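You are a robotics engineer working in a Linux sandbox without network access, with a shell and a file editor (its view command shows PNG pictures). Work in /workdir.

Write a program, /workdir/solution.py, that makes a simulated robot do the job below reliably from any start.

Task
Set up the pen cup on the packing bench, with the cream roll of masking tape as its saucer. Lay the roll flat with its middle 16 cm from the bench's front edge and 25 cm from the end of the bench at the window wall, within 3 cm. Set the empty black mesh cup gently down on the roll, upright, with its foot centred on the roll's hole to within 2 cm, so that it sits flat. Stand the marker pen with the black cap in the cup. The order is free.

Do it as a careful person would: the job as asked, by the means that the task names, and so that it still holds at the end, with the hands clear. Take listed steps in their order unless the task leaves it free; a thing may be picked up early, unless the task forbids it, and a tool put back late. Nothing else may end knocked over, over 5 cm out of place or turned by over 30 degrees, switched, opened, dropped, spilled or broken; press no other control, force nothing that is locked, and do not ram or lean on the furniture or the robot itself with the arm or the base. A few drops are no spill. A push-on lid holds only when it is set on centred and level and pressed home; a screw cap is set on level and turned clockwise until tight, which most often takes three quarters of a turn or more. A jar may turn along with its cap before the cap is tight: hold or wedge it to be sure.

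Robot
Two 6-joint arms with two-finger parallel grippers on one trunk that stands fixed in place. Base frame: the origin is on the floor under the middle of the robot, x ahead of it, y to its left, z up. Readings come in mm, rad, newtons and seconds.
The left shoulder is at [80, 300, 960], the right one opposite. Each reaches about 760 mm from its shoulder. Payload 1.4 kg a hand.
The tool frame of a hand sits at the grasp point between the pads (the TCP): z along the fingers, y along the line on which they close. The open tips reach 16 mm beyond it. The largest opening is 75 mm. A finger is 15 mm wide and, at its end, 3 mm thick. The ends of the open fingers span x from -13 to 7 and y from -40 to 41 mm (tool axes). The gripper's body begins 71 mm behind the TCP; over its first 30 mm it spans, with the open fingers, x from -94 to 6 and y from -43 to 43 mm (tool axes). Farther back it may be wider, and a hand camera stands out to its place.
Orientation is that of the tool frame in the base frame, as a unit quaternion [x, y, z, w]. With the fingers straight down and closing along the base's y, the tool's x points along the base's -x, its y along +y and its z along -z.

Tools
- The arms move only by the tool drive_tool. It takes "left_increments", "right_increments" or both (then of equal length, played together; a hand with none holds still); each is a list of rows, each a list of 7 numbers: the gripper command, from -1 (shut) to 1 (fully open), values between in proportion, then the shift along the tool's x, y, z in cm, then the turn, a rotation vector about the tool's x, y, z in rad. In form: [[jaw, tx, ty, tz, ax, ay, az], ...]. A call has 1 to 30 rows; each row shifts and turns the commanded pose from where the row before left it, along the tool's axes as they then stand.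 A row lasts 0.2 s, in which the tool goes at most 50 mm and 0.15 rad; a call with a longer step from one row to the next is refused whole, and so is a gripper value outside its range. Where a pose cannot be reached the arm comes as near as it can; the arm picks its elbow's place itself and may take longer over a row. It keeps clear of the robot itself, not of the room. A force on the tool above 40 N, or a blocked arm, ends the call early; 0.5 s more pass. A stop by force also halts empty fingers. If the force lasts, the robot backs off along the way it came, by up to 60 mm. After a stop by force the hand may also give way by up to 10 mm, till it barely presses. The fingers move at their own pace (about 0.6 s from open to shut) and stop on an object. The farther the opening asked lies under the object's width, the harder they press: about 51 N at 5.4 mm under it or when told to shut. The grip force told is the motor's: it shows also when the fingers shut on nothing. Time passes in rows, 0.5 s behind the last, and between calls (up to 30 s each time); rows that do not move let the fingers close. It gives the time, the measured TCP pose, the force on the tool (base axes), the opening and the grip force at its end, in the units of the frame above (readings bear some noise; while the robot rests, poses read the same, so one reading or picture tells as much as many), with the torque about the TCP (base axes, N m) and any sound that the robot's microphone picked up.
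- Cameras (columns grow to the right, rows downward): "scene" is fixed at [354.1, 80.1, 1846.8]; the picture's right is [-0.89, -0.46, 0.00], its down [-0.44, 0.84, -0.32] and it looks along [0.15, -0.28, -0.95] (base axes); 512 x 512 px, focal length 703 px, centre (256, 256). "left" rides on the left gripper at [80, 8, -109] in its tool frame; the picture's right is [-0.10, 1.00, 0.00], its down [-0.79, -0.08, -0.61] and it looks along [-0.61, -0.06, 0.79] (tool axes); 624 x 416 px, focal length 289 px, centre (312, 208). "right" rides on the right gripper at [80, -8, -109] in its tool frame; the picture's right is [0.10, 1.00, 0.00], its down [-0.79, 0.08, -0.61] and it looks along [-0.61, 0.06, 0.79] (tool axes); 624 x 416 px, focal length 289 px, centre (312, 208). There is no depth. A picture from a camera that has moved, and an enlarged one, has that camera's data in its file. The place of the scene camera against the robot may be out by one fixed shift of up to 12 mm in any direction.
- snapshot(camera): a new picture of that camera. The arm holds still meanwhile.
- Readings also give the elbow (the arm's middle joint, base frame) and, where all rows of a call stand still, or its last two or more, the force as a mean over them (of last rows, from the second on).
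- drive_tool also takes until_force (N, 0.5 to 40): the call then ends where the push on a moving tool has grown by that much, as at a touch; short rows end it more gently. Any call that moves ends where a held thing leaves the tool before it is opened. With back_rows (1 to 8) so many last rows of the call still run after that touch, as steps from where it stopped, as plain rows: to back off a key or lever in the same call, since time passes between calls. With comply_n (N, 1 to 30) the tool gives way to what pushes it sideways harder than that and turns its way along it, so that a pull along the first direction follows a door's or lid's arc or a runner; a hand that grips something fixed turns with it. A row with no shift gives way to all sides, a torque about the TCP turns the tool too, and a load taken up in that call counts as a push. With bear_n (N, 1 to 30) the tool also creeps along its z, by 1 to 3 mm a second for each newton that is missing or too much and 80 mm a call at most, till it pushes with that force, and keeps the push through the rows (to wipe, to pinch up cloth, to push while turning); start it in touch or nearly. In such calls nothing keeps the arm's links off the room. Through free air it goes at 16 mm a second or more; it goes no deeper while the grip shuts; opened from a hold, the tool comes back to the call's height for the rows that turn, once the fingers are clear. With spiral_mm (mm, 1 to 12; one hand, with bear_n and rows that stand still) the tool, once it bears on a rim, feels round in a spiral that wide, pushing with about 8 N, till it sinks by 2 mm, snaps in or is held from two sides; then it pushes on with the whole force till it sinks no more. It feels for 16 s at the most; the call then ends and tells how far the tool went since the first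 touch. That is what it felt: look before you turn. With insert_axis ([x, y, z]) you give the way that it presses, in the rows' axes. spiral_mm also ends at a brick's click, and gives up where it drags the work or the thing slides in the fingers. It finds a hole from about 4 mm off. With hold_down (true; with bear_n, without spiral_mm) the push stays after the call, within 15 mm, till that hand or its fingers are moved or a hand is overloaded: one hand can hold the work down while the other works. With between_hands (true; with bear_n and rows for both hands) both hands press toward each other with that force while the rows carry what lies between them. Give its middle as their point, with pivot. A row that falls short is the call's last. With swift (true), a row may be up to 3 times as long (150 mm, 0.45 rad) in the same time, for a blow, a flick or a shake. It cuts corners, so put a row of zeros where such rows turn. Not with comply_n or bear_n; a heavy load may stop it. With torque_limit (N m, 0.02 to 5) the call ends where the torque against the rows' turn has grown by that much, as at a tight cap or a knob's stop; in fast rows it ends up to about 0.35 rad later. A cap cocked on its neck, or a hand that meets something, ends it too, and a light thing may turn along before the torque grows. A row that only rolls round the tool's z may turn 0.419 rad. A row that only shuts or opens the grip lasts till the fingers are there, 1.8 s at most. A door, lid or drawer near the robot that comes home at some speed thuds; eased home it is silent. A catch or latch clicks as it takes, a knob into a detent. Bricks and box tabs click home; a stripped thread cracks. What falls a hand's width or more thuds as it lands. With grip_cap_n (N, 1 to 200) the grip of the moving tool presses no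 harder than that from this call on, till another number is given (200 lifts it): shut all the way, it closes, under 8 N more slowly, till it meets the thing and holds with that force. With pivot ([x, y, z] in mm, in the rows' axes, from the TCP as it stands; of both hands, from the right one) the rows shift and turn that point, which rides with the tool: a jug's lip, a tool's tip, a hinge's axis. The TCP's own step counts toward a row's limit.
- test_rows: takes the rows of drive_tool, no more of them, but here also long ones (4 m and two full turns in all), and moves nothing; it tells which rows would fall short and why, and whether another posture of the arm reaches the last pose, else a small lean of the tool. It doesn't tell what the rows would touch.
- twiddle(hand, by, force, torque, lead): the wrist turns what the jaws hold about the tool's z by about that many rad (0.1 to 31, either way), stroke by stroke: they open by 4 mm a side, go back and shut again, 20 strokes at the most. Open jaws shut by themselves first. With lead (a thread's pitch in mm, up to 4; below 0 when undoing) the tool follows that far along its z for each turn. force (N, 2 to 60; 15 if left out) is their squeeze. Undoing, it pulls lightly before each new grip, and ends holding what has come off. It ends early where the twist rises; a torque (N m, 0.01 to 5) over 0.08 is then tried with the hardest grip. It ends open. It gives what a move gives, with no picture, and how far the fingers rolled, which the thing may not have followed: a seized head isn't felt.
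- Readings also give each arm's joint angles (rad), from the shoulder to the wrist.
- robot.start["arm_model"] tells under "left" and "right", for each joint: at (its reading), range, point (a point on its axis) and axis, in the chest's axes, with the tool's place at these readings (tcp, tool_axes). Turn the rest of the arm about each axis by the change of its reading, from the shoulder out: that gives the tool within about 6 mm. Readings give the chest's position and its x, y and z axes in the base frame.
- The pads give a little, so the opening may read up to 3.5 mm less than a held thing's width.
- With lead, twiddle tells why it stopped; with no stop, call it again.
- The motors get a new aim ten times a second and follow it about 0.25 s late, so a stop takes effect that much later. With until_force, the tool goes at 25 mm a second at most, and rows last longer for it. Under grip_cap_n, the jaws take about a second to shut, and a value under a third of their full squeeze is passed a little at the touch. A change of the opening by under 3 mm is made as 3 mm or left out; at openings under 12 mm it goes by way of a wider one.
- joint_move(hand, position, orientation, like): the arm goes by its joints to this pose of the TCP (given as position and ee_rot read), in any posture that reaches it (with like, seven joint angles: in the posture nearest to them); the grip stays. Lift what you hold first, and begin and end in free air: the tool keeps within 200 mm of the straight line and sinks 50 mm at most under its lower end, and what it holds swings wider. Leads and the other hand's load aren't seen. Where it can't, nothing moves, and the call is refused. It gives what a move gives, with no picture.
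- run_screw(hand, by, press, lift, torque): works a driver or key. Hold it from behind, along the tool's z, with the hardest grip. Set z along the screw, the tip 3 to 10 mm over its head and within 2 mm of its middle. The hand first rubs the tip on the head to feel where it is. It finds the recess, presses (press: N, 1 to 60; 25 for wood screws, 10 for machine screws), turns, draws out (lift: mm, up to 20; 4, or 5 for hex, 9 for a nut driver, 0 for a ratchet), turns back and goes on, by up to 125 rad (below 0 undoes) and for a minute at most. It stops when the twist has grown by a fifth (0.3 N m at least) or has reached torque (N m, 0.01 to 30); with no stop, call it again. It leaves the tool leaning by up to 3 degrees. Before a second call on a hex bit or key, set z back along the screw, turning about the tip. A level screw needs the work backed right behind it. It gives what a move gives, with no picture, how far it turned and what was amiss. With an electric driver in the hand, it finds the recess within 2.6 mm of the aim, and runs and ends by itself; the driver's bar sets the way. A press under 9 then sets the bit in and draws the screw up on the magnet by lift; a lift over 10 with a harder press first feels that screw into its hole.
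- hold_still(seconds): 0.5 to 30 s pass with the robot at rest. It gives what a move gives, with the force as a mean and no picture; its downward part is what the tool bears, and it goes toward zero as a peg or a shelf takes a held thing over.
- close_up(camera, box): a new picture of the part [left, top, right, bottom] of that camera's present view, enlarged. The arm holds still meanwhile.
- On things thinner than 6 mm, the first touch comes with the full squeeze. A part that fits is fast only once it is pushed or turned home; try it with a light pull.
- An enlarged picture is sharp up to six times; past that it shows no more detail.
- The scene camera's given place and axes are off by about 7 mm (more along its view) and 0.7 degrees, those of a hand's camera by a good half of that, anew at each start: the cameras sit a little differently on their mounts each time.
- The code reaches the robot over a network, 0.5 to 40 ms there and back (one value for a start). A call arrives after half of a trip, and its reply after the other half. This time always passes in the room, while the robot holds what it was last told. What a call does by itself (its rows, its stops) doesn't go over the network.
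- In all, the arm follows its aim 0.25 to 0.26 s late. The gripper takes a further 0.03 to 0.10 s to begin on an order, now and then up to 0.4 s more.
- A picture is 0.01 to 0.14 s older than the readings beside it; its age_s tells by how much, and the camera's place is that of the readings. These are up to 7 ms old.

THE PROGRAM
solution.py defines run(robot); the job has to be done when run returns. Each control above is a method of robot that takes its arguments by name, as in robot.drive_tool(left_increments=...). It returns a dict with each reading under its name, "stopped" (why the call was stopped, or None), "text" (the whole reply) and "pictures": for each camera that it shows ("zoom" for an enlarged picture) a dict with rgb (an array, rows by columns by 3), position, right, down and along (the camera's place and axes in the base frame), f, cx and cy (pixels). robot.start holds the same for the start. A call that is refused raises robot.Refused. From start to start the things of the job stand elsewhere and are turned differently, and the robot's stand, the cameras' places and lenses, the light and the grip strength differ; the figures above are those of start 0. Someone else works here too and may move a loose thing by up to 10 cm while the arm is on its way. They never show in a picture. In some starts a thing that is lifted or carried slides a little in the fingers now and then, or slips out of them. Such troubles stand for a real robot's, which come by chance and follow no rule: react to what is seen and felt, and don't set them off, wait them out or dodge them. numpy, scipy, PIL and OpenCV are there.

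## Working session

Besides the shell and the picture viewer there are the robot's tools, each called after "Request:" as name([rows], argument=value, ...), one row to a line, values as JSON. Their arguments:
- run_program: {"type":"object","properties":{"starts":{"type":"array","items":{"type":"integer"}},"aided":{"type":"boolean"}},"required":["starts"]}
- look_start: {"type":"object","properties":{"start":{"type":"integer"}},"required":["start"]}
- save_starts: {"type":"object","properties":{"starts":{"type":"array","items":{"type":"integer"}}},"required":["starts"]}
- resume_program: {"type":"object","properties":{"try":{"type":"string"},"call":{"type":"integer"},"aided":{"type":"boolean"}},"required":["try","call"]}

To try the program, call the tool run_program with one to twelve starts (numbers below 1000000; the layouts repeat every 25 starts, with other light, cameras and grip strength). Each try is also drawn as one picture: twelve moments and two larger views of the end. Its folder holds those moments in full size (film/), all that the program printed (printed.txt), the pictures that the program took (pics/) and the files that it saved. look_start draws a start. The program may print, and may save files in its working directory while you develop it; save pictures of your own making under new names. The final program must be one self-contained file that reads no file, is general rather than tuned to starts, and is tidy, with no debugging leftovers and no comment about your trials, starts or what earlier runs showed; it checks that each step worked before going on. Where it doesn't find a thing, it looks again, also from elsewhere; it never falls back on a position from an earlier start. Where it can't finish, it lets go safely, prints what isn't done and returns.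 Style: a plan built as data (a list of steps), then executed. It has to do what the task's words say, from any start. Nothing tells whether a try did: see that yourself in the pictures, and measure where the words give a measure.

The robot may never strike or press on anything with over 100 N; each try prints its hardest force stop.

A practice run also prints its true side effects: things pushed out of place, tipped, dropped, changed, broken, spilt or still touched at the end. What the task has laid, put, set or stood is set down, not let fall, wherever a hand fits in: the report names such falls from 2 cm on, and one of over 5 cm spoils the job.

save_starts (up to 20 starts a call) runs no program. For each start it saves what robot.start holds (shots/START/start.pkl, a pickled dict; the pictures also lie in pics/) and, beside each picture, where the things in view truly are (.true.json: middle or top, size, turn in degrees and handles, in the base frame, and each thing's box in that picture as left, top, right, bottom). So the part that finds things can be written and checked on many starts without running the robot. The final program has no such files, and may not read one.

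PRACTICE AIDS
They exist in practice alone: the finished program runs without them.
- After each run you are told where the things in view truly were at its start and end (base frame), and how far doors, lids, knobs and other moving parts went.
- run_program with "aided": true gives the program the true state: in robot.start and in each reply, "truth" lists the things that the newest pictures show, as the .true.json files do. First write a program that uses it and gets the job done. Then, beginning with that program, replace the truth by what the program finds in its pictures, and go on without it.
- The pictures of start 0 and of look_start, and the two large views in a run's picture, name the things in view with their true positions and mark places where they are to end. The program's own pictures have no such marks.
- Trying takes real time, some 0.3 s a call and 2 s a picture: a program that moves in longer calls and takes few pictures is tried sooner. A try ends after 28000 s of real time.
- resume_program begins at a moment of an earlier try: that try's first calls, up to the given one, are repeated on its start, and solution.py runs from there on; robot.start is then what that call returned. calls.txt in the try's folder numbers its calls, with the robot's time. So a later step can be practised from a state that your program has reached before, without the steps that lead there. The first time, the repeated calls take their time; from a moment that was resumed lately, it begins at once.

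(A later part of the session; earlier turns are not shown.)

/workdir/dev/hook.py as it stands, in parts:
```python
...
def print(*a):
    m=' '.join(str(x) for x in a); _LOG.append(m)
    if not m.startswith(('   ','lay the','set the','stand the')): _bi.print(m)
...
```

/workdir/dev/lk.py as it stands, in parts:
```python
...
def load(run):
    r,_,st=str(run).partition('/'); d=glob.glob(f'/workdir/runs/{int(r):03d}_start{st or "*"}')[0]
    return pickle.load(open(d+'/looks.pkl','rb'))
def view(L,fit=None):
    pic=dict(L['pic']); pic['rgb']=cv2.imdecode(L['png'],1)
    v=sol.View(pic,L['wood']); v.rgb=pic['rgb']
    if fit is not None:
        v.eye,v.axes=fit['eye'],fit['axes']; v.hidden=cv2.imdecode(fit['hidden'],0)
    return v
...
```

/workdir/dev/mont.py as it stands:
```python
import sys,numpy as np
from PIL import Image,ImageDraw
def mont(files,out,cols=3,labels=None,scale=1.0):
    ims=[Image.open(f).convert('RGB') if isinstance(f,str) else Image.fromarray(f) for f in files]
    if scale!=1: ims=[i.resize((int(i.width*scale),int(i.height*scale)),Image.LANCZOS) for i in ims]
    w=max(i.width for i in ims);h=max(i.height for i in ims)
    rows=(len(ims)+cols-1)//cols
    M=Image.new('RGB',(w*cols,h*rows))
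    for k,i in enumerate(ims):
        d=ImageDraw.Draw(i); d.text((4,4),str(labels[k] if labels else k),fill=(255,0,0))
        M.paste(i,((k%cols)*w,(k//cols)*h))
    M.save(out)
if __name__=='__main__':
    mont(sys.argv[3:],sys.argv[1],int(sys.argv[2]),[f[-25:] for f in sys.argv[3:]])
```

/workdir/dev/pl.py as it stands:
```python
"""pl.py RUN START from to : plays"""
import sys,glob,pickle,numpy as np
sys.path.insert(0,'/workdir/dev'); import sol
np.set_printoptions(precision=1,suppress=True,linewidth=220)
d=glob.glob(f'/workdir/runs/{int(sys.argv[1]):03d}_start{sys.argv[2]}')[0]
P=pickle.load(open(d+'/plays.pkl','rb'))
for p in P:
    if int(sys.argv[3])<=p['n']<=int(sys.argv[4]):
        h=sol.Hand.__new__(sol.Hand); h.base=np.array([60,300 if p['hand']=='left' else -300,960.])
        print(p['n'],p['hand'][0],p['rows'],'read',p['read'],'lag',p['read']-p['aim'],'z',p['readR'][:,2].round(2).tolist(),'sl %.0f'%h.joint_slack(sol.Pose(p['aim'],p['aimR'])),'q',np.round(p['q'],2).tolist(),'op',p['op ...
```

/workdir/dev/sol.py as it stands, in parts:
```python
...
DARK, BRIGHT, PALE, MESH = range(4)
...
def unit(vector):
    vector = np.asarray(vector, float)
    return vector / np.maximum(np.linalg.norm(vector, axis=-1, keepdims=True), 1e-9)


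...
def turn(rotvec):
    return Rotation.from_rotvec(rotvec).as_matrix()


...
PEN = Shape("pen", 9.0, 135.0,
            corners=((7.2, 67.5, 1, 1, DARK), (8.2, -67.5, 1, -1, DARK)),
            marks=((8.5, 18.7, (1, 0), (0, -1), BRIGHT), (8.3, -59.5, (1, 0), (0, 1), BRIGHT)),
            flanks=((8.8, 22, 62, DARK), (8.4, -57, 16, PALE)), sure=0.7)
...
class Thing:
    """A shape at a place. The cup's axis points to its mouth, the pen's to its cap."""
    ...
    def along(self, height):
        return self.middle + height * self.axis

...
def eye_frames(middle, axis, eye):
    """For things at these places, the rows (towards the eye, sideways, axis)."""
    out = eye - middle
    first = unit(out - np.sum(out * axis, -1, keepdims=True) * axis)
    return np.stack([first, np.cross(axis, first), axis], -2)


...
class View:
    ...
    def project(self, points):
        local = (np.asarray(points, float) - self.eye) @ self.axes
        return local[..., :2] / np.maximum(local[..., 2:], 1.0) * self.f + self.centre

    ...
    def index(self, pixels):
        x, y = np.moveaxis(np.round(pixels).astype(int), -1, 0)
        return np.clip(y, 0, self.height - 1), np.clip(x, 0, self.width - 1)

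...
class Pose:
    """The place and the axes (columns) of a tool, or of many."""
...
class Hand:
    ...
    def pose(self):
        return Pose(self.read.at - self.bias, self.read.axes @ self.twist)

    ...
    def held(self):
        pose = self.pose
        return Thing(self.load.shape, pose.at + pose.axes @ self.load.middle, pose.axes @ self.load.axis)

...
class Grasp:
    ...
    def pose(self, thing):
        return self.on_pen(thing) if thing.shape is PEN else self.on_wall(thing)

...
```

```bash
cd /workdir && for s in 51 73 57; do echo == $s; grep -v "      v\|recheck" runs/038_start$s/log.txt | awk '/stand the pen/{f=1} f' | cut -c1-215; done
```

```text
== 51
stand the pen in the cup
   [99 t99] choose: right tilt 10 turn 0 side 1
   [99 t99] choose: right tilt 10 turn 0 side 1
   [103 t107] match: right pen d[-0.6  2.7 -5.4] 1.1deg bias [ 4.2  6.2 -2. ] twist [-0.2  1.2 -0.9] mounts 5
   [103 t107] choose: right tilt 14 turn 0 side 1
   [106 t110] match: right pen d[-0.4 -2.9 -1. ] 0.2deg bias [ 3.9  3.3 -3. ] twist [-0.2  1.2 -0.9] mounts 5
   [110 t115] sink: miss [0.9 0.8 0. ] [ 0.1 -0.2  0.2] lag [2.8 0.9 4.9] F 3.3
   [111 t115] match: right pen d[-0.9 -0.3  0.2] 0.1deg bias [ 3.1  3.  -2.8] twist [-0.2  1.2 -0.8] mounts 5
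   [115 t118] sink: miss [0.2 0.3 0.4] [ 0.2 -0.1  0. ] lag [2.6 0.9 4.9] F 3.7
   [116 t119] set_jaw: 0 -> 15.7
   [119 t122] check_load: [44.8 -1.6 23.3] [0.968, -0.01, 0.252] tilt 90.5 err [-0.5 -1.6  0.7] open 15.7 TRUE roll[504, -100, 862]t0 cup[513, -101, 924]t0 pen[378, -39, 882]t2
the right arm can't reach that far
   [134 t138] sink: miss [0.7 0.1 1.4] [ 0.2 -0.  -0.1] lag [ 3.4 -0.5  8.1] F 3.7
   release marker pen fell [ 0.  1. -1.]
   [142 t147] survey: corner [ 341.8 -351. ] 0.4 dz -22.7 cup [169.2 247.2] z924 t0 roll [160.9 248.4] z862 t0 pen [ 40.6 310. ] z859 t90 stands False TRUE roll[504, -100, 862]t0 cup[513, -101, 924]t0 pen[384, -38, 
stand the pen in the cup
   [142 t147] choose: right tilt 10 turn 0 side 1
   [142 t147] choose: right tilt 10 turn 0 side 1
   [148 t159] match: right pen d[0.2 2.8 0.6] 0.3deg bias [ 3.4  5.8 -2.3] twist [-0.2  1.2 -0.7] mounts 5
   [149 t163] choose: right tilt 10 turn 0 side 1
   [152 t165] match: right pen d[ 1.8 -2.5 -0.3] 0.2deg bias [ 5.1  3.2 -2.6] twist [-0.2  1.2 -0.8] mounts 5
   [156 t170] sink: miss [-0.   0.7 -0.4] [ 0. -0.  0.] lag [1.  1.7 5.3] F 1.8
   [157 t170] match: right pen d[-1.6 -0.7 -0. ] 0.5deg bias [ 3.5  2.6 -2.6] twist [-0.2  1.2 -0.8] mounts 5
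   [161 t173] sink: miss [-0.4 -0.1  0.1] [ 0. -0.  0.] lag [1.1 2.  5.2] F 2.7
   [162 t174] set_jaw: 0 -> 15.7
   [165 t178] check_load: [46.3 -1.2 20.3] [0.983, -0.001, 0.183] tilt 90.6 err [-1.1 -1.   0.3] open 15.7 TRUE roll[504, -100, 862]t0 cup[513, -101, 924]t0 pen[380, -41, 881]t0
   [168 t184] check_load: [47.5  0.2 19.5] [0.982, -0.003, 0.188] tilt 155.1 err [4.4 2.1 6.2] open 15.7 TRUE roll[504, -100, 862]t0 cup[513, -101, 924]t0 pen[417, -147, 961]t65
   [169 t184] match: right cup d[2.1 2.6 5.7] 0.3deg bias [5.4 5.6 3.1] twist [-0.4  1.3 -0.5] mounts 5
   stripes 0.16
the pen has slid in the fingers
   [174 t190] check_load: [47.8  0.  16.9] [0.989, -0.005, 0.146] tilt 153.9 err [ 0.1 -2.4  1.8] open 15.7 TRUE roll[504, -100, 862]t0 cup[513, -101, 924]t0 pen[421, -143, 978]t66
   stripes 0.17
the pen has slid in the fingers
   [176 t192] check_load: [48.1 -0.3 16.7] [0.99, -0.004, 0.14] tilt 153.4 err [ 0.6 -3.6  1.9] open 15.7 TRUE roll[504, -100, 862]t0 cup[513, -101, 924]t0 pen[419, -140, 978]t66
   stripes 0.99
   [177 t192] match: right cup d[ 0.6 -2.9 -0.2] 0.3deg bias [6.5 2.8 3.3] twist [-0.4  1.  -0.6] mounts 5
   stripes 0.93
   stripes 0.93
   [202 t221] sink: miss [1.3 0.8 4.9] [ 0.3 -0.6  0. ] lag [-0.5  2.   6.2] F 1.8
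   release marker pen fell [ 3. -3. -1.]
   [214 t231] survey: corner [ 341.8 -351. ] 0.4 dz -22.7 cup [169.5 247.3] z924 t0 roll [160.9 248.4] z862 t0 pen [192.1 242.7] z940 t166 stands True TRUE roll[504, -100, 862]t0 cup[513, -101, 924]t0 pen[533, -104,
all done
cpu 26.1 calls 214 pics 66
== 73
stand the pen in the cup
   [98 t94] choose: left tilt 10 turn 0 side 1
   [98 t94] choose: left tilt 10 turn 0 side 1
   [102 t101] match: left pen d[-10.3  17.   -2.8] 0.9deg bias [-9.8 17.1 -2.8] twist [ 0.1  0.  -0.8] mounts 2
   [102 t101] choose: left tilt 10 turn 0 side 1
   [105 t103] match: left pen d[-1.2  0.7 -1. ] 0.3deg bias [-11.1  17.8  -3.9] twist [ 0.1  0.  -0.7] mounts 3
   [109 t108] sink: miss [ 0.2  0.1 -0.4] [-0.1 -0.  -0.2] lag [ 0.1 -0.4  3.7] F 2.3
   [110 t108] match: left pen d[-0.1 -0.1  0.3] 0.1deg bias [-11.2  17.8  -3.5] twist [ 0.1  0.  -0.6] mounts 4
   [114 t111] sink: miss [0.4 0.5 0.3] [-0.1 -0.  -0.1] lag [0.7 0.1 3.9] F 3.5
   [115 t112] set_jaw: 0 -> 15.6
   [118 t115] check_load: [47.3  0.7 20.6] [0.982, 0.01, 0.19] tilt 90.9 err [ 2.2 -0.9 -0.1] open 15.6 TRUE roll[458, -55, 862]t0 cup[468, -56, 924]t0 pen[339, 82, 883]t0
the left arm can't reach that far
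   [132 t127] sink: miss [ 0.6 -0.5  1.5] [-0.  -0.   0.1] lag [ 0.9 -0.8  5.4] F 3.3
   release marker pen fell [ 0.  0. -1.]
   [140 t135] survey: corner [ 299.4 -315.8] -0.4 dz -13.5 cup [175.9 244. ] z924 t0 roll [166.3 243.9] z862 t0 pen [ 51.4 377.4] z859 t90 stands False TRUE roll[458, -55, 862]t0 cup[468, -56, 924]t0 pen[342, 80, 85
stand the pen in the cup
   [140 t135] choose: left tilt 10 turn 0 side 1
   [140 t135] choose: left tilt 10 turn 0 side 1
   [144 t141] match: left pen d[ 0.5 -0.4 -0. ] 0.3deg bias [-10.5  17.4  -3.6] twist [ 0.1  0.  -0.8] mounts 5
   [144 t141] choose: left tilt 10 turn 0 side 1
   [147 t144] match: left pen d[ 0.5  1.4 -0.2] 0.2deg bias [-10.3  18.8  -3.7] twist [ 0.1  0.  -0.6] mounts 5
   [151 t148] sink: miss [ 0.2 -0.4 -0.6] [-0.1 -0.2 -0.4] lag [-0.3 -1.2  4.1] F 2.2
   [152 t148] match: left pen d[-1.2 -1.3  0.4] 0.3deg bias [-11.4  17.5  -3.3] twist [ 0.1  0.  -0.6] mounts 5
   [156 t151] sink: miss [1.4 0.5 0.2] [-0.1  0.2  0.3] lag [ 0.9 -0.6  4.2] F 1.3
   [157 t152] set_jaw: 0 -> 15.6
   [160 t156] check_load: [47.9  0.1 21.1] [0.98, 0.008, 0.201] tilt 91.4 err [ 2.1 -1.3 -1.2] open 15.6 TRUE roll[458, -55, 862]t0 cup[468, -56, 924]t0 pen[339, 81, 883]t1
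   [163 t161] check_load: [47.8  1.4 23.2] [0.97, 0.004, 0.242] tilt 157.4 err [ 9.1 -7.   5.7] open 15.6 TRUE roll[458, -55, 862]t0 cup[468, -56, 924]t0 pen[386, 23, 956]t65
   [164 t161] match: left cup d[ 9.3 -5.   8.5] 1.2deg bias [-3.7 13.   3.3] twist [ 0.2  1.1 -1. ] mounts 5
   stripes 0.97
   stripes 0.94
   [188 t188] sink: miss [ 1.  -1.   3.6] [-0.4 -0.3 -0.2] lag [-1.1 -0.4  8.2] F 0.9
   release marker pen fell [ 4. -1. -1.]
   [203 t200] survey: corner [ 299.4 -315.8] -0.4 dz -13.5 cup [176.2 243.8] z924 t0 roll [166.3 243.9] z862 t0 pen [195.  243.6] z941 t162 stands True TRUE roll[458, -55, 862]t0 cup[468, -56, 924]t0 pen[487, -56, 9
all done
cpu 27.3 calls 203 pics 67
== 57
stand the pen in the cup
   [147 t153] choose: left tilt 2 turn -12 side 1
   [147 t153] choose: left tilt 2 turn -12 side 1
   [153 t169] match: left pen d[-13.7 -15.4   6.3] 1.9deg bias [-13.6 -16.    6.3] twist [-0.1 -0.4  1.9] mounts 2
   [154 t175] choose: left tilt 2 turn -12 side 1
   [157 t177] match: left pen d[-1.9 -0.8 -3.1] 0.5deg bias [-15.4 -16.8   3.3] twist [-0.1 -0.5  2. ] mounts 3
   [159 t180] sink: miss [0.6 0.6 0.1] [ 0.7  0.6 -0.2] lag [ 0.2  2.3 -6.5] F -1.9
   [160 t180] match: left pen d[-1.4  0.9  0.6] 0.6deg bias [-16.8 -15.9   3.9] twist [-0.1 -0.4  1.9] mounts 4
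   [165 t184] sink: miss [ 0.4 -0.3  0.3] [ 0.2  0.1 -0.1] lag [-0.3  2.  -4.4] F 1.7
   [166 t185] set_jaw: 0 -> 15.5
   [169 t188] check_load: [48.6  0.2 13.5] [1.0, 0.005, 0.029] tilt 89.7 err [-1.3  1.1  0.5] open 15.5 TRUE roll[550, -52, 862]t0 cup[564, -49, 924]t0 pen[447, 11, 888]t1
   [174 t197] check_load: [47.5 -0.   5.9] [0.993, 0.011, -0.119] tilt 137.2 err [8.2 1.8 5.3] open 15.5 TRUE roll[550, -52, 862]t0 cup[564, -49, 924]t0 pen[459, 13, 962]t45
   [175 t197] match: left cup d[11.4  6.9 13. ] 3.6deg bias [-9.9 -7.4 10.9] twist [-0.1  3.1  1.2] mounts 4
   stripes -0.02
the pen has slid in the fingers
the pen can't be stood up as it is held
   [192 t217] sink: miss [ 3.9 -3.3  0.1] [-0.3 -0.9 -0.6] lag [ 9.  -8.8 22.5] F 5.5
   release marker pen fell [-2.  0. -2.]
   [201 t228] survey: corner [ 404.1 -293. ] -0.4 dz -4.2 cup [170.5 248. ] z924 t0 roll [157.6 246.1] z862 t0 pen [ 55.4 295.8] z859 t90 stands False TRUE roll[550, -52, 862]t0 cup[564, -49, 924]t0 pen[449, -2, 859
stand the pen in the cup
   [201 t228] choose: left tilt -2 turn -16 side 1
   [201 t228] choose: left tilt -2 turn -16 side 1
   [207 t243] match: left pen d[ 3.2 -1.2  2.2] 0.3deg bias [-13.4 -17.2   6. ] twist [-0.1 -0.5  2.2] mounts 5
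   [208 t248] choose: left tilt -6 turn -16 side 1
   [211 t251] match: left pen d[-0.1 -0.8 -4.5] 0.2deg bias [-13.3 -18.1   1.6] twist [-0.  -0.6  2.5] mounts 5
   [214 t255] sink: miss [-0.3 -0.3  0.3] [ 0.2  0.5 -0.3] lag [-0.1 -0.7  2.5] F 1.3
   [215 t255] match: left pen d[-1.7  2.   1.9] 0.1deg bias [-15.  -16.1   3.4] twist [-0.  -0.6  2.5] mounts 5
   [220 t259] sink: miss [ 0.2 -0.8  1. ] [ 0.6  0.8 -0.2] lag [-0.6 -0.4  0.5] F 1.9
   [221 t260] set_jaw: 0 -> 15.6
   [224 t263] check_load: [51.  -0.1  7.2] [0.996, 0.002, -0.087] tilt 90.6 err [-1.1  2.2  2.2] open 15.6 TRUE roll[550, -52, 862]t0 cup[564, -49, 924]t0 pen[447, 1, 886]t15
   [227 t268] check_load: [51.6  0.5  8.1] [0.998, 0.004, -0.058] tilt 141.3 err [3.1 2.7 6.2] open 15.6 TRUE roll[550, -52, 862]t0 cup[564, -49, 924]t0 pen[462, 19, 962]t47
   stripes 0.05
   [228 t268] match: left cup d[ 8.7  4.7 13.1] 3.7deg bias [-11.3 -10.2  10.6] twist [0.1 2.9 1.5] mounts 5
   stripes 0.58
the pen has slid in the fingers
   [233 t275] check_load: [54.6  0.8  1.8] [0.995, -0.002, -0.1] tilt 139.8 err [-8.1  3.4  1.5] open 15.6 TRUE roll[550, -52, 862]t0 cup[564, -49, 924]t0 pen[470, 16, 971]t52
   stripes 0.37
   [234 t275] match: left cup d[1.2 2.3 0.7] 0.3deg bias [-10.3  -7.6  10.9] twist [-0.   3.2  1.6] mounts 5
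   stripes 0.73
   stripes 0.83
   [259 t304] sink: miss [ 0.5 -0.   4.2] [-0.5 -0.7  0. ] lag [-0.4 -0.6 11.6] F 0.4
   release marker pen fell [1. 0. 0.]
   [270 t316] survey: corner [ 404.1 -293. ] -0.4 dz -4.2 cup [175.9 247.9] z924 t0 roll [157.6 246.1] z862 t0 pen [201.4 244.9] z944 t171 stands True TRUE roll[550, -52, 862]t0 cup[569, -49, 924]t0 pen[594, -51, 94
all done
cpu 32.6 calls 270 pics 83
```

```bash
cd /workdir && grep -v "recheck" runs/038_start57/log.txt | awk '/set the cup/{f=1} /stand the pen/{f=0} f' | grep -v "      v" | cut -c1-215; grep -n "search pen" runs/038_start57/log.txt | tail -14 | cut -c1-120; grep "TRUE MOVE" runs/038_start57/log.txt
```

```text
set the cup on the roll
   [52 t53] choose: right tilt 70 turn 60 side 1
   ** TRUE MOVE pen pot [710.0, -45.0, 899.0] yaw -83.0 -> [686.0, -100.0, 899.0] yaw -82.0 call 53 tag None
the cup has been moved by 60 mm
   [56 t60] choose: right tilt 56 turn 30 side 1
   [60 t64] match: right cup d[0.2 5.2 0.9] 0.2deg bias [-7.7  3.8 -0.2] twist [-2.7  0.5  1.6] mounts 5
   [60 t64] choose: right tilt 56 turn 30 side 1
   [63 t67] match: right cup d[-0.2 -1.1  0.8] 0.2deg bias [-8.1  2.6  0.6] twist [-2.7  0.6  1.5] mounts 5
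   [66 t71] sink: miss [ 0.4  2.1 -0. ] [-0.   0.2  0. ] lag [-0.2 -0.5  4.4] F 1.6
   [67 t71] match: right cup d[ 0.4 -1.6  0.6] 0.3deg bias [-7.9  0.8  1.2] twist [-2.7  0.9  1.5] mounts 5
   [69 t73] sink: miss [-0.1  3.4 -1. ] [-0.2  0.6  0. ] lag [-0.4  1.   2.6] F 1.6
   [70 t74] set_jaw: 0 -> 6.9
   [75 t80] check_load: [ 43.4 -37.8  38.2] [-0.833, 0.01, -0.553] tilt 0.7 err [-0.3 -1.8  1.4] open 1.8 TRUE roll[556, -49, 862]t0 cup[689, -93, 907]t1 pen[449, 10, 859]t0
   [80 t86] check_load: [ 43.1 -37.5  38.2] [-0.833, 0.005, -0.553] tilt 0.3 err [-0.2 -1.5  1.3] open 1.8 TRUE roll[556, -49, 862]t0 cup[561, -47, 961]t1 pen[449, 10, 859]t0
   [92 t98] sink: miss [-0.3  0.9  2.4] [ 0.1 -0.1  0.2] lag [-4.7 -0.8 -2.7] F 1.0
   release pen pot fell [-13.  -3.  -1.]
   [100 t107] survey: corner [ 404.1 -293. ] -0.4 dz -4.2 cup [154.4 247.3] z924 t16 roll [163.2 248.9] z862 t0 pen [ 55.3 308. ] z859 t90 stands False TRUE roll[556, -49, 862]t0 cup[548, -50, 923]t16 pen[449, 10, 8
set the cup on the roll
   [100 t107] choose: right tilt 38 turn 30 side 1
   [104 t114] match: right cup d[ 2.   0.6 -3.5] 0.7deg bias [-4.8  1.2 -0.7] twist [-2.3  0.3  1.3] mounts 5
   [104 t114] choose: right tilt 38 turn 30 side 1
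   [108 t118] match: right cup d[-0.8 -1.8  0.7] 0.0deg bias [-5.7 -0.7 -0. ] twist [-2.3  0.3  1.3] mounts 5
   [121 t128] match: right cup d[-0.3 -1.2  0.3] 0.3deg bias [-5.9 -1.7  0.2] twist [-2.5  0.1  1.4] mounts 5
   [121 t128] sink: miss [ 0.2  0.7 -1.4] [0.1 0.1 0. ] lag [-2.1 -0.8 -0.2] F -1.6
   [122 t130] set_jaw: 0 -> 4.0
   [125 t133] check_load: [ 25.3 -36.9  38.5] [-0.614, 0.004, -0.789] tilt 15.6 err [-1.  -0.3  2.7] open 3.9 TRUE roll[550, -52, 862]t0 cup[543, -51, 944]t15 pen[449, 10, 859]t0
   [129 t137] check_load: [ 24.5 -37.3  38.9] [-0.616, 0.006, -0.787] tilt 0.3 err [-0.5  0.2  0.6] open 3.9 TRUE roll[550, -52, 862]t0 cup[562, -49, 961]t1 pen[449, 10, 859]t0
   [139 t145] sink: miss [2.  0.3 2.5] [ 0.2 -0.4  0.2] lag [ -3.4  -0.5 -11.5] F 1.0
   release pen pot fell [0. 0. 0.]
   [147 t153] survey: corner [ 404.1 -293. ] -0.4 dz -4.2 cup [170.6 248.2] z924 t0 roll [157.6 246.1] z862 t0 pen [ 55.4 308. ] z859 t90 stands False TRUE roll[550, -52, 862]t0 cup[564, -49, 924]t0 pen[449, 10, 859
198:      v63 search pen [464.8   1.2 861.2] [0.17, 0.99, -0.0] q1.00 s0.75
205:      v66 search pen [461.5   1.5 854.5] [0.17, 0.99, 0.0] q1.00 s0.56
208:      v67 search pen [459.8   4.3 860.9] [0.17, 0.99, -0.0] q1.00 s0.57
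212:      v68 search pen [459.3   7.1 888.2] [0.18, 0.98, -0.01] q0.94 s0.38
216:      v70 search pen [478.5  25.6 968.2] [-0.59, 0.2, -0.78] q0.90 s0.36
223:      v73 search pen [475.3  23.3 972.5] [-0.61, 0.21, -0.76] q0.76 s0.38
224:      v73 search pen [499.3   9.4 966.3] [-0.42, 0.08, -0.9] q0.49 s0.47
239:      v77 search pen [ 858.3 -204.7  860. ] [1.0, -0.07, 0.0] q0.61 s1.00
240:      v80 search pen [ 863.  -203.6  861.6] [0.99, -0.06, -0.1] q0.29 s1.00
241:      v80 search pen [ 864.5 -202.7  867.2] [1.0, -0.05, 0.0] q0.28 s1.00
242:      v77 search pen [ 866.1 -205.9  868.4] [1.0, -0.01, 0.02] q0.60 s1.00
243:      v81 search pen [ 867.7 -202.9  867.2] [1.0, -0.03, 0.07] q0.28 s1.00
244:      v81 search pen [ 866.9 -204.7  854. ] [1.0, -0.06, 0.0] q0.28 s1.00
245:      v82 search pen [607.2 -49.6 944.5] [-0.15, -0.02, -0.99] q0.74 s1.00
   ** TRUE MOVE pen pot [710.0, -45.0, 899.0] yaw -83.0 -> [686.0, -100.0, 899.0] yaw -82.0 call 53 tag None
```

```bash
cd /workdir && python3 dev/lk.py 38/57 68 70.0 72 73.0 75 76; python3 - <<'E'
import sys; sys.path.insert(0,'/workdir/dev')
from lk import *
L=load('38/57')
for i in range(68,77): print(i,L[i]['call'],L[i]['truth']['pen']['centre'],L[i]['truth']['pen']['tilt'],L[i]['truth']['pen']['yaw'],L[i]['truth']['cup']['centre'])
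E
python3 dev/pl.py 38 57 228 262 | cut -c1-200
```

```text
68 224 [447.0, 1.0, 886.0] 15 81.0 [564.0, -49.0, 924.0]
69 225 [447.0, 1.0, 886.0] 15 81.0 [564.0, -49.0, 924.0]
70 227 [462.0, 19.0, 962.0] 47 161.0 [564.0, -49.0, 924.0]
71 228 [462.0, 19.0, 962.0] 47 161.0 [564.0, -49.0, 924.0]
72 231 [492.0, 1.0, 1069.0] 80 -176.0 [564.0, -49.0, 924.0]
73 233 [470.0, 16.0, 971.0] 52 160.0 [564.0, -49.0, 924.0]
74 234 [470.0, 16.0, 971.0] 52 160.0 [564.0, -49.0, 924.0]
75 237 [501.0, 1.0, 1069.0] 82 -173.0 [564.0, -49.0, 924.0]
76 240 [590.0, -53.0, 1065.0] 82 -175.0 [564.0, -49.0, 924.0]
229 l 10 read [ 492.5   -1.  1127. ] lag [ 2.3  0.3 -6.6] z [0.89, -0.46, -0.07] sl 82 q [0.65, 0.08, 0.0, 1.88, -0.32, 1.74, 0.17] op 15.6 Fz 1.5 ([497.0, -3.0, 1059.0], 79)
230 l 1 read [ 486.4    3.  1136. ] lag [ 2.6 -0.3 -3. ] z [0.89, -0.46, -0.05] sl 79 q [0.65, 0.05, 0.0, 1.89, -0.32, 1.74, 0.16] op 15.6 Fz 1.1 ([492.0, 1.0, 1069.0], 80)
232 l 10 read [ 492.     4.1 1029.1] lag [-2.1  0.3  0.6] z [0.73, -0.44, -0.51] sl 102 q [0.6, 0.26, 0.0, 1.65, 0.2, 1.62, 0.2] op 15.6 Fz -3.6 ([470.0, 16.0, 971.0], 52)
235 l 10 read [ 496.4    3.8 1127.7] lag [ 2.3  0.  -7. ] z [0.89, -0.46, -0.04] sl 82 q [0.63, 0.08, 0.0, 1.9, -0.37, 1.73, 0.16] op 15.6 Fz 2.7 ([503.0, 2.0, 1060.0], 81)
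236 l 1 read [ 492.5    4.1 1136.3] lag [ 2.8  0.  -5.9] z [0.89, -0.46, -0.01] sl 80 q [0.64, 0.06, 0.0, 1.91, -0.39, 1.74, 0.15] op 15.6 Fz -0.9 ([501.0, 1.0, 1069.0], 82)
238 l 10 read [ 578.8  -46.6 1143.1] lag [-2.8  1.2  2. ] z [0.89, -0.45, 0.01] sl 86 q [0.62, 0.44, 0.0, 1.43, -0.3, 1.72, 0.15] op 15.6 Fz -2.5 ([586.0, -52.0, 1075.0], 83)
239 l 1 read [ 583.6  -48.3 1133.4] lag [-3.6  0.7  0.1] z [0.89, -0.45, -0.02] sl 82 q [0.61, 0.46, 0.0, 1.41, -0.28, 1.72, 0.15] op 15.6 Fz -1.7 ([590.0, -53.0, 1065.0], 82)
241 l 5 read [ 585.   -48.2 1128.6] lag [-2.5  0.5  7.3] z [0.89, -0.45, -0.02] sl 88 q [0.61, 0.47, 0.0, 1.42, -0.3, 1.71, 0.15] op 15.6 Fz 2.6 ([592.0, -53.0, 1061.0], 82)
242 l 5 read [ 585.3  -48.5 1115.8] lag [-1.9  0.   6.5] z [0.89, -0.45, -0.01] sl 94 q [0.61, 0.48, 0.0, 1.46, -0.35, 1.71, 0.15] op 15.6 Fz 0.8 ([592.0, -53.0, 1048.0], 82)
243 l 5 read [ 584.5  -48.  1104.5] lag [-2.3  0.2  7.2] z [0.89, -0.45, -0.02] sl 100 q [0.61, 0.48, 0.0, 1.5, -0.39, 1.71, 0.15] op 15.6 Fz 2.5 ([591.0, -52.0, 1037.0], 82)
244 l 5 read [ 584.6  -48.4 1092.9] lag [-2.1 -0.3  7.6] z [0.89, -0.45, -0.01] sl 105 q [0.61, 0.49, 0.0, 1.53, -0.44, 1.71, 0.15] op 15.6 Fz 1.9 ([592.0, -52.0, 1025.0], 82)
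245 l 5 read [ 583.9  -48.3 1080.2] lag [-2.7 -0.5  6.9] z [0.89, -0.46, -0.02] sl 105 q [0.61, 0.5, 0.0, 1.57, -0.48, 1.7, 0.15] op 15.6 Fz 1.4 ([591.0, -52.0, 1012.0], 82)
246 l 5 read [ 585.1  -48.5 1068.6] lag [-1.7 -1.   7.3] z [0.89, -0.46, -0.02] sl 101 q [0.61, 0.51, 0.0, 1.59, -0.52, 1.71, 0.15] op 15.6 Fz 2.7 ([592.0, -52.0, 1001.0], 82)
247 l 5 read [ 584.7  -47.6 1057. ] lag [-1.8 -0.4  7.7] z [0.89, -0.46, -0.02] sl 96 q [0.61, 0.52, 0.0, 1.62, -0.56, 1.71, 0.15] op 15.6 Fz 3.7 ([592.0, -51.0, 990.0], 82)
248 l 5 read [ 584.7  -47.2 1044.6] lag [-1.6  0.1  7.3] z [0.89, -0.46, -0.02] sl 92 q [0.61, 0.54, 0.0, 1.65, -0.6, 1.71, 0.15] op 15.6 Fz 2.2 ([592.0, -51.0, 977.0], 82)
249 l 5 read [ 585.   -47.6 1034.3] lag [-1.2 -0.   9. ] z [0.89, -0.45, -0.01] sl 88 q [0.61, 0.56, 0.0, 1.67, -0.64, 1.71, 0.15] op 15.6 Fz 2.2 ([593.0, -51.0, 967.0], 82)
250 l 4 read [ 584.4  -48.5 1025.4] lag [-1.4 -0.8  8.2] z [0.89, -0.45, -0.02] sl 85 q [0.61, 0.57, 0.0, 1.68, -0.67, 1.71, 0.15] op 15.6 Fz 1.3 ([593.0, -51.0, 958.0], 82)
251 l 1 read [ 585.5  -47.9 1022.5] lag [-0.3 -0.6  8.1] z [0.89, -0.45, -0.02] sl 84 q [0.61, 0.58, 0.0, 1.69, -0.68, 1.71, 0.15] op 15.6 Fz 2.0 ([593.0, -51.0, 955.0], 82)
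252 l 1 read [ 585.   -48.1 1020.6] lag [-0.3 -0.9  8.2] z [0.89, -0.45, -0.01] sl 84 q [0.61, 0.58, 0.0, 1.69, -0.69, 1.71, 0.15] op 15.6 Fz 2.1 ([593.0, -51.0, 953.0], 82)
253 l 1 read [ 584.8  -47.5 1017.6] lag [-0.5 -0.3  7.2] z [0.89, -0.45, -0.02] sl 83 q [0.61, 0.58, 0.0, 1.7, -0.7, 1.71, 0.15] op 15.6 Fz 3.0 ([592.0, -50.0, 950.0], 82)
254 l 1 read [ 584.4  -47.5 1015.7] lag [-0.9 -0.3  7.3] z [0.89, -0.45, -0.02] sl 82 q [0.61, 0.59, 0.0, 1.7, -0.7, 1.71, 0.15] op 15.6 Fz 2.2 ([592.0, -50.0, 948.0], 82)
255 l 1 read [ 584.5  -47.8 1015.1] lag [-0.8 -0.6  8.7] z [0.89, -0.45, -0.01] sl 82 q [0.61, 0.59, 0.0, 1.7, -0.71, 1.71, 0.15] op 15.6 Fz 2.3 ([592.0, -51.0, 948.0], 82)
256 l 1 read [ 584.9  -47.8 1013.9] lag [-0.4 -0.6  9.5] z [0.89, -0.45, -0.01] sl 81 q [0.61, 0.59, 0.0, 1.7, -0.72, 1.71, 0.15] op 15.6 Fz 2.2 ([593.0, -51.0, 947.0], 82)
257 l 1 read [ 584.6  -47.5 1013.8] lag [-0.7 -0.3 11.4] z [0.89, -0.45, -0.01] sl 80 q [0.61, 0.59, 0.0, 1.71, -0.73, 1.71, 0.15] op 15.6 Fz 2.4 ([593.0, -51.0, 947.0], 82)
258 l 1 read [ 584.9  -47.8 1013.8] lag [-0.4 -0.6 13.4] z [0.89, -0.45, -0.0] sl 80 q [0.61, 0.6, 0.0, 1.71, -0.74, 1.71, 0.15] op 15.6 Fz 2.4 ([593.0, -51.0, 947.0], 83)
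259 l 1 read [ 584.9  -47.8 1013.9] lag [-0.4 -0.6 11.6] z [0.89, -0.45, -0.0] sl 80 q [0.61, 0.6, 0.0, 1.71, -0.74, 1.71, 0.15] op 15.6 Fz 0.4 ([593.0, -51.0, 947.0], 83)
260 l 2 read [ 585.   -47.5 1012.7] lag [-0.3 -0.3 10.4] z [0.89, -0.45, -0.0] sl 80 q [0.61, 0.6, 0.0, 1.71, -0.74, 1.71, 0.15] op 45.6 Fz 1.8 ([594.0, -51.0, 947.0], 83)
261 l 8 read [ 576.1  -41.9 1030.9] lag [ 1.5 -0.1 -3.4] z [0.89, -0.45, -0.02] sl 89 q [0.61, 0.53, 0.0, 1.73, -0.66, 1.71, 0.15] op 45.6 Fz -1.6 ([594.0, -51.0, 947.0], 83)
262 l 5 read [ 574.4  -41.2 1041. ] lag [ 1.6  0.7 -7.1] z [0.89, -0.45, -0.01] sl 89 q [0.62, 0.51, 0.0, 1.73, -0.65, 1.72, 0.15] op 45.6 Fz -0.9 ([594.0, -51.0, 947.0], 83)
```

View /workdir/view/a.png

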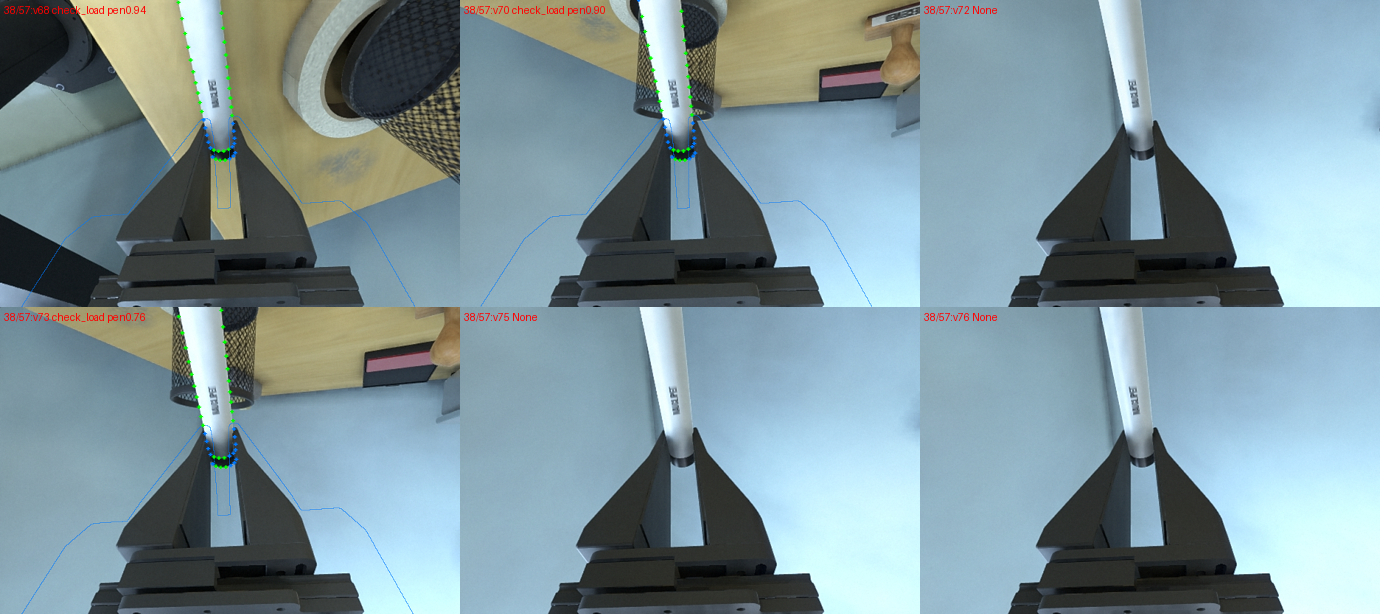

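```bash
cd /workdir; cat dev/held.py; cat dev/hp.py; ls runs | cut -d_ -f1 | uniq -c | tr '\n' ' '; ls runs/*/looks.pkl | wc -l
```

```text
"""collect check_load looks -> /tmp/held.pkl"""
import sys,pickle,glob,numpy as np
sys.path.insert(0,'/workdir/dev')
out=[]
for d in sorted(glob.glob('/workdir/runs/*_start*')):
    if int(d.split('/')[-1][:3])<12: continue
    try: LL=pickle.load(open(d+'/looks.pkl','rb')); P=pickle.load(open(d+'/plays.pkl','rb'))
    except Exception: continue
    for i,L in enumerate(LL):
        if L['tag']=='check_load' and L['fits']:
            f=L['fits'][0]; p=[p for p in P if p['n']<=L['call']][-1]
            pa=np.array([L['pic'][k] for k in ('right','down','along')],float).T
            axes=f['axes']@(p['readR'].T@pa).T
            out.append(dict(L,run=d.split('/')[-1],i=i,at=p['pose'],axes=axes,open=p['open'],hand=p['hand']))
pickle.dump(out,open('/tmp/held.pkl','wb')); print(len(out))
import sys,pickle,numpy as np,cv2,itertools,dataclasses
sys.path.insert(0,'/workdir/dev'); import sol,lk
from sol import *
from multiprocessing import Pool
np.set_printoptions(precision=1,suppress=True,linewidth=200)
cv2.setNumThreads(1)
D=[d for d in pickle.load(open('/tmp/held.pkl','rb')) if d['fits'][0]['shape']=='pen']
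MK=dataclasses.replace(PEN,flanks=())
def slid(pose,load,count):
    sw=turn(RANDOM.normal(size=(count,3))*[0.02,0.3,0.02]); sh=RANDOM.normal(size=(count,3))*[8,1.5,8]
    return pose.at+(sw@load.middle+sh)@pose.axes.T, sw@load.axis@pose.axes.T
SIG=float(sys.argv[1])
def stripes(v,t):
    px=v.project(t.along(np.arange(-66,66.0)[:,None]))
    return unit(np.diff(cv2.GaussianBlur(v.light,(0,0),SIG)[v.index(px)]))
def seq(g):
    out=[]; load=None
    for d in g:
        v=lk.view(d,d['fits'][0]); pose=Pose(d['at'],d['axes']); m,a=d['fits'][0]['guess']
        first=abs(a[2])<0.15 and (load is None or d['call']-call>10)
        call=d['call']
        if first or load is None: load=Thing(PEN,pose.axes.T@(m-pose.at),pose.axes.T@a)
        held=Thing(PEN,pose.at+pose.axes@load.middle,pose.axes@load.axis)
        fake=[]; c=1; q=None
        if not first:
            c=stripes(v,held)@ref
            for sh,pv in ((2,0),(4,0),(0,.1),(0,.2),(0,.35)):
                R=turn([0,-pv,0]); t=Thing(MK,pose.at+pose.axes@(R@(load.middle-[0,0,7])+[sh,0,7]),pose.axes@R@load.axis)
                fake.append(stripes(v,t)@ref)
        if abs(a[2])<.955:
            s=v.search_near(held,2.5,0.03,6000)
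            if s.quality<PEN.sure+0.15: s=max(s,v.search(PEN,*slid(pose,load,60000)),key=lambda f:f.quality)
            load=Thing(PEN,pose.axes.T@(s.middle-pose.at),pose.axes.T@s.axis); q=s.quality; ref=stripes(v,s)
        out.append((d['run'],d['i'],first,abs(a[2]),c,0,q,fake,load))
    return out
if __name__=='__main__':
    G=[list(g) for _,g in itertools.groupby(D,lambda d:d['run'])]
    with Pool(2) as p: R=sum(p.map(seq,G,1),[])
    S=[r for r in R if r[3]>=.955]
    P=lambda x:np.percentile(x,[0,2,10,50,90,98,100]).round(2).tolist()
    print('q',P([r[4] for r in S]),'mv',P([r[5] for r in S]))
    print('first q',P([r[6] for r in R if r[6] is not None]))
    for k in range(5): print('fake',k,P([r[7][k] for r in S]))
    for r in S:
        if r[4]<.7: print(r[0],r[1],'%.2f q %.2f mv %.1f'%r[3:6],r[6],r[8].middle,r[8].axis.round(2).tolist())
      1 003       1 004       1 005       1 006       2 007       6 008       8 009       8 010      10 011       8 012      10 013      10 014       4 015      12 016      12 017       1 018       1 019       1 020       1 021      12 022      12 023       1 024       1 025       6 026       1 027       1 028       1 029       1 030       6 031       2 032       1 033       1 034       1 035       6 036       3 037       6 038 104
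```

```bash
cd /workdir && python3 - <<'E'
import sys; sys.path.insert(0,'/workdir/dev')
from lk import *
from sol import *
L=load('38/57')
f=L[70]['fits'][0]; v=view(L[70],f); t=Thing(PEN,f['middle'],f['axis'])
px=v.project(t.along(np.linspace(-0.49,0.49,130)[:,None]*135))
print(px[[0,6,12,30,60,90,129]].round())
im=np.full((500,1300,3),255,np.uint8)
for k,(i,c) in enumerate(zip((70,72,73,75),((255,0,0),(0,160,0),(0,0,255),(0,0,0)))):
    w=view(L[i]); 
    for sg,off in ((5,0),):
        p=cv2.GaussianBlur(w.light,(0,0),sg)[w.index(px)]
        cv2.polylines(im,[np.c_[np.arange(130)*10,200-p*150].astype(np.int32)],False,c,1)
        cv2.polylines(im,[np.c_[np.arange(129)*10,420-np.diff(p)*300].astype(np.int32)],False,c,1)
crops=[cv2.resize(view(L[i]).rgb[130:240,245:355],None,fx=2.95,fy=2.95,interpolation=cv2.INTER_CUBIC)[:325,:325] for i in (70,72,73,75)]
row=np.hstack(crops); row=cv2.resize(row,(1300,325))
cv2.imwrite('view/a.png',np.vstack([im,row])[...,::-1])
E
```

```text
[[ 302.  204.]
 [ 300.  194.]
 [ 299.  183.]
 [ 293.  148.]
 [ 281.   69.]
 [ 263.  -49.]
 [ 219. -334.]]
```

View /workdir/view/a.png

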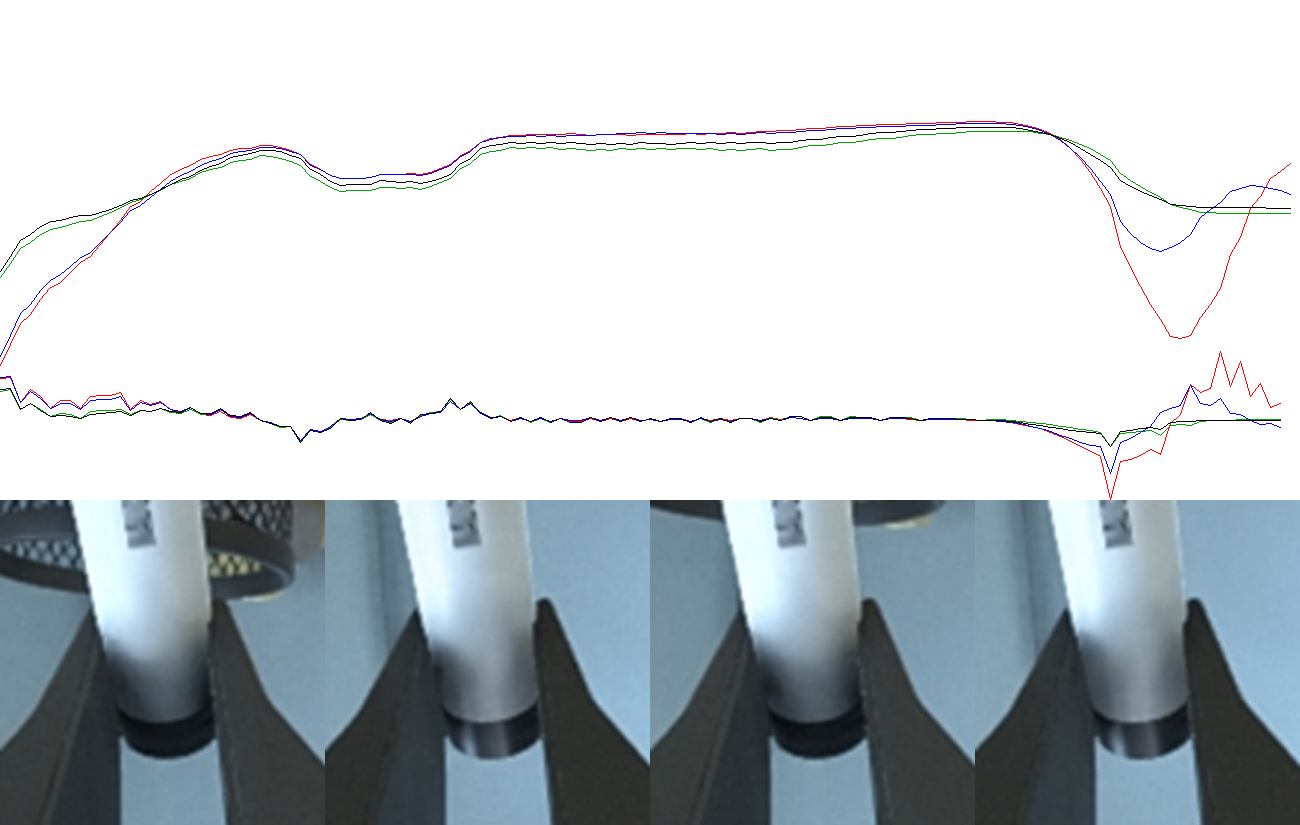

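```bash
cd /workdir && python3 dev/held.py && cat > dev/hp2.py <<'E'
import sys,pickle,numpy as np,cv2,itertools
sys.path.insert(0,'/workdir/dev'); import sol,lk
from sol import *
from multiprocessing import Pool
np.set_printoptions(precision=1,suppress=True,linewidth=200)
cv2.setNumThreads(1)
D=[d for d in pickle.load(open('/tmp/held.pkl','rb')) if d['fits'][0]['shape']=='pen']
VAR=[(c,s) for c in ('light','shade') for s in (2,3.5,5)]
def stripes(v,t,var):
    pts=t.along(np.linspace(-0.49,0.49,130)[:,None]*135)+8.4*eye_frames(t.middle,t.axis,v.eye)[0]
    px=v.project(pts); px=px[px[:,1]>0]
    return unit(np.diff(cv2.GaussianBlur(v.light if var[0]=='light' else v.cues[BRIGHT],(0,0),var[1])[v.index(px)]))
def seq(g):
    out=[]; prev=None
    for d in g:
        v=lk.view(d,d['fits'][0]); pose=Pose(d['at'],d['axes']); m,a=d['fits'][0]['guess']
        if abs(a[2])>=.955 and prev is not None:
            pv,ppose,load=prev
            T=lambda p,l:Thing(PEN,p.at+p.axes@l.middle,p.axes@l.axis)
            res=[]
            for var in VAR:
                r=[]
                for sh,pvt in ((0,0),(3,0),(6,0),(0,.17),(0,.35),(0,-.17)):
                    R=turn([0,-pvt,0]); l2=Thing(PEN,R@(load.middle-[0,0,7])+[sh,0,7],R@load.axis)
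                    a1,a2=stripes(pv,T(ppose,load),var),stripes(v,T(pose,l2),var); n=min(len(a1),len(a2)); r.append(unit(a1[:n])@unit(a2[:n]))
                res.append(r)
            out.append((d['run'],d['i'],res))
        else:
            f=max(d['fits'],key=lambda f:f['q']); prev=v,pose,Thing(PEN,pose.axes.T@(f['middle']-pose.at),pose.axes.T@f['axis'])
    return out
if __name__=='__main__':
    G=[list(g) for _,g in itertools.groupby(D,lambda d:d['run'])]
    with Pool(2) as p: R=sum(p.map(seq,G,1),[])
    A=np.array([r[2] for r in R]); print(A.shape)
    for k,var in enumerate(VAR):
        print(var,'same',np.sort(A[:,k,0])[:7].round(2).tolist(),np.median(A[:,k,0]).round(2),'| fake 90%',np.percentile(A[:,k,1:],90,axis=0).round(2).tolist(),'med',np.median(A[:,k,1:],0).round(2).tolist())
    for i in np.argsort(A[:,4,0])[:6]: print(R[i][:2],A[i,:,0].round(2).tolist())
E
python3 dev/hp2.py
```

```text
536
(53, 6, 6)
('light', 2) same [0.7, 0.73, 0.76, 0.79, 0.81, 0.82, 0.83] 0.9 | fake 90% [0.27, -0.05, 0.87, 0.77, 0.82] med [0.15, -0.14, 0.77, 0.68, 0.6]
('light', 3.5) same [0.79, 0.82, 0.85, 0.86, 0.86, 0.87, 0.87] 0.93 | fake 90% [0.44, -0.03, 0.92, 0.84, 0.89] med [0.31, -0.11, 0.86, 0.76, 0.77]
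('light', 5) same [0.82, 0.85, 0.87, 0.89, 0.89, 0.89, 0.89] 0.94 | fake 90% [0.59, 0.13, 0.94, 0.88, 0.92] med [0.47, 0.02, 0.89, 0.77, 0.83]
('shade', 2) same [0.63, 0.73, 0.77, 0.8, 0.81, 0.83, 0.83] 0.91 | fake 90% [0.2, -0.01, 0.81, 0.76, 0.81] med [0.12, -0.07, 0.64, 0.51, 0.47]
('shade', 3.5) same [0.8, 0.84, 0.84, 0.88, 0.88, 0.89, 0.89] 0.93 | fake 90% [0.38, 0.05, 0.9, 0.84, 0.89] med [0.28, -0.04, 0.82, 0.6, 0.7]
('shade', 5) same [0.84, 0.87, 0.87, 0.9, 0.9, 0.9, 0.91] 0.94 | fake 90% [0.57, 0.17, 0.93, 0.88, 0.92] med [0.48, 0.06, 0.87, 0.67, 0.81]
('031_start57', 58) [0.73, 0.86, 0.89, 0.63, 0.8, 0.84]
('015_start39', 98) [0.76, 0.82, 0.85, 0.77, 0.84, 0.87]
('026_start50', 57) [0.7, 0.79, 0.82, 0.73, 0.84, 0.87]
('014_start32', 42) [0.87, 0.87, 0.89, 0.86, 0.88, 0.9]
('013_start28', 44) [0.83, 0.86, 0.89, 0.84, 0.88, 0.92]
('012_start0', 42) [0.83, 0.85, 0.87, 0.86, 0.89, 0.9]
```

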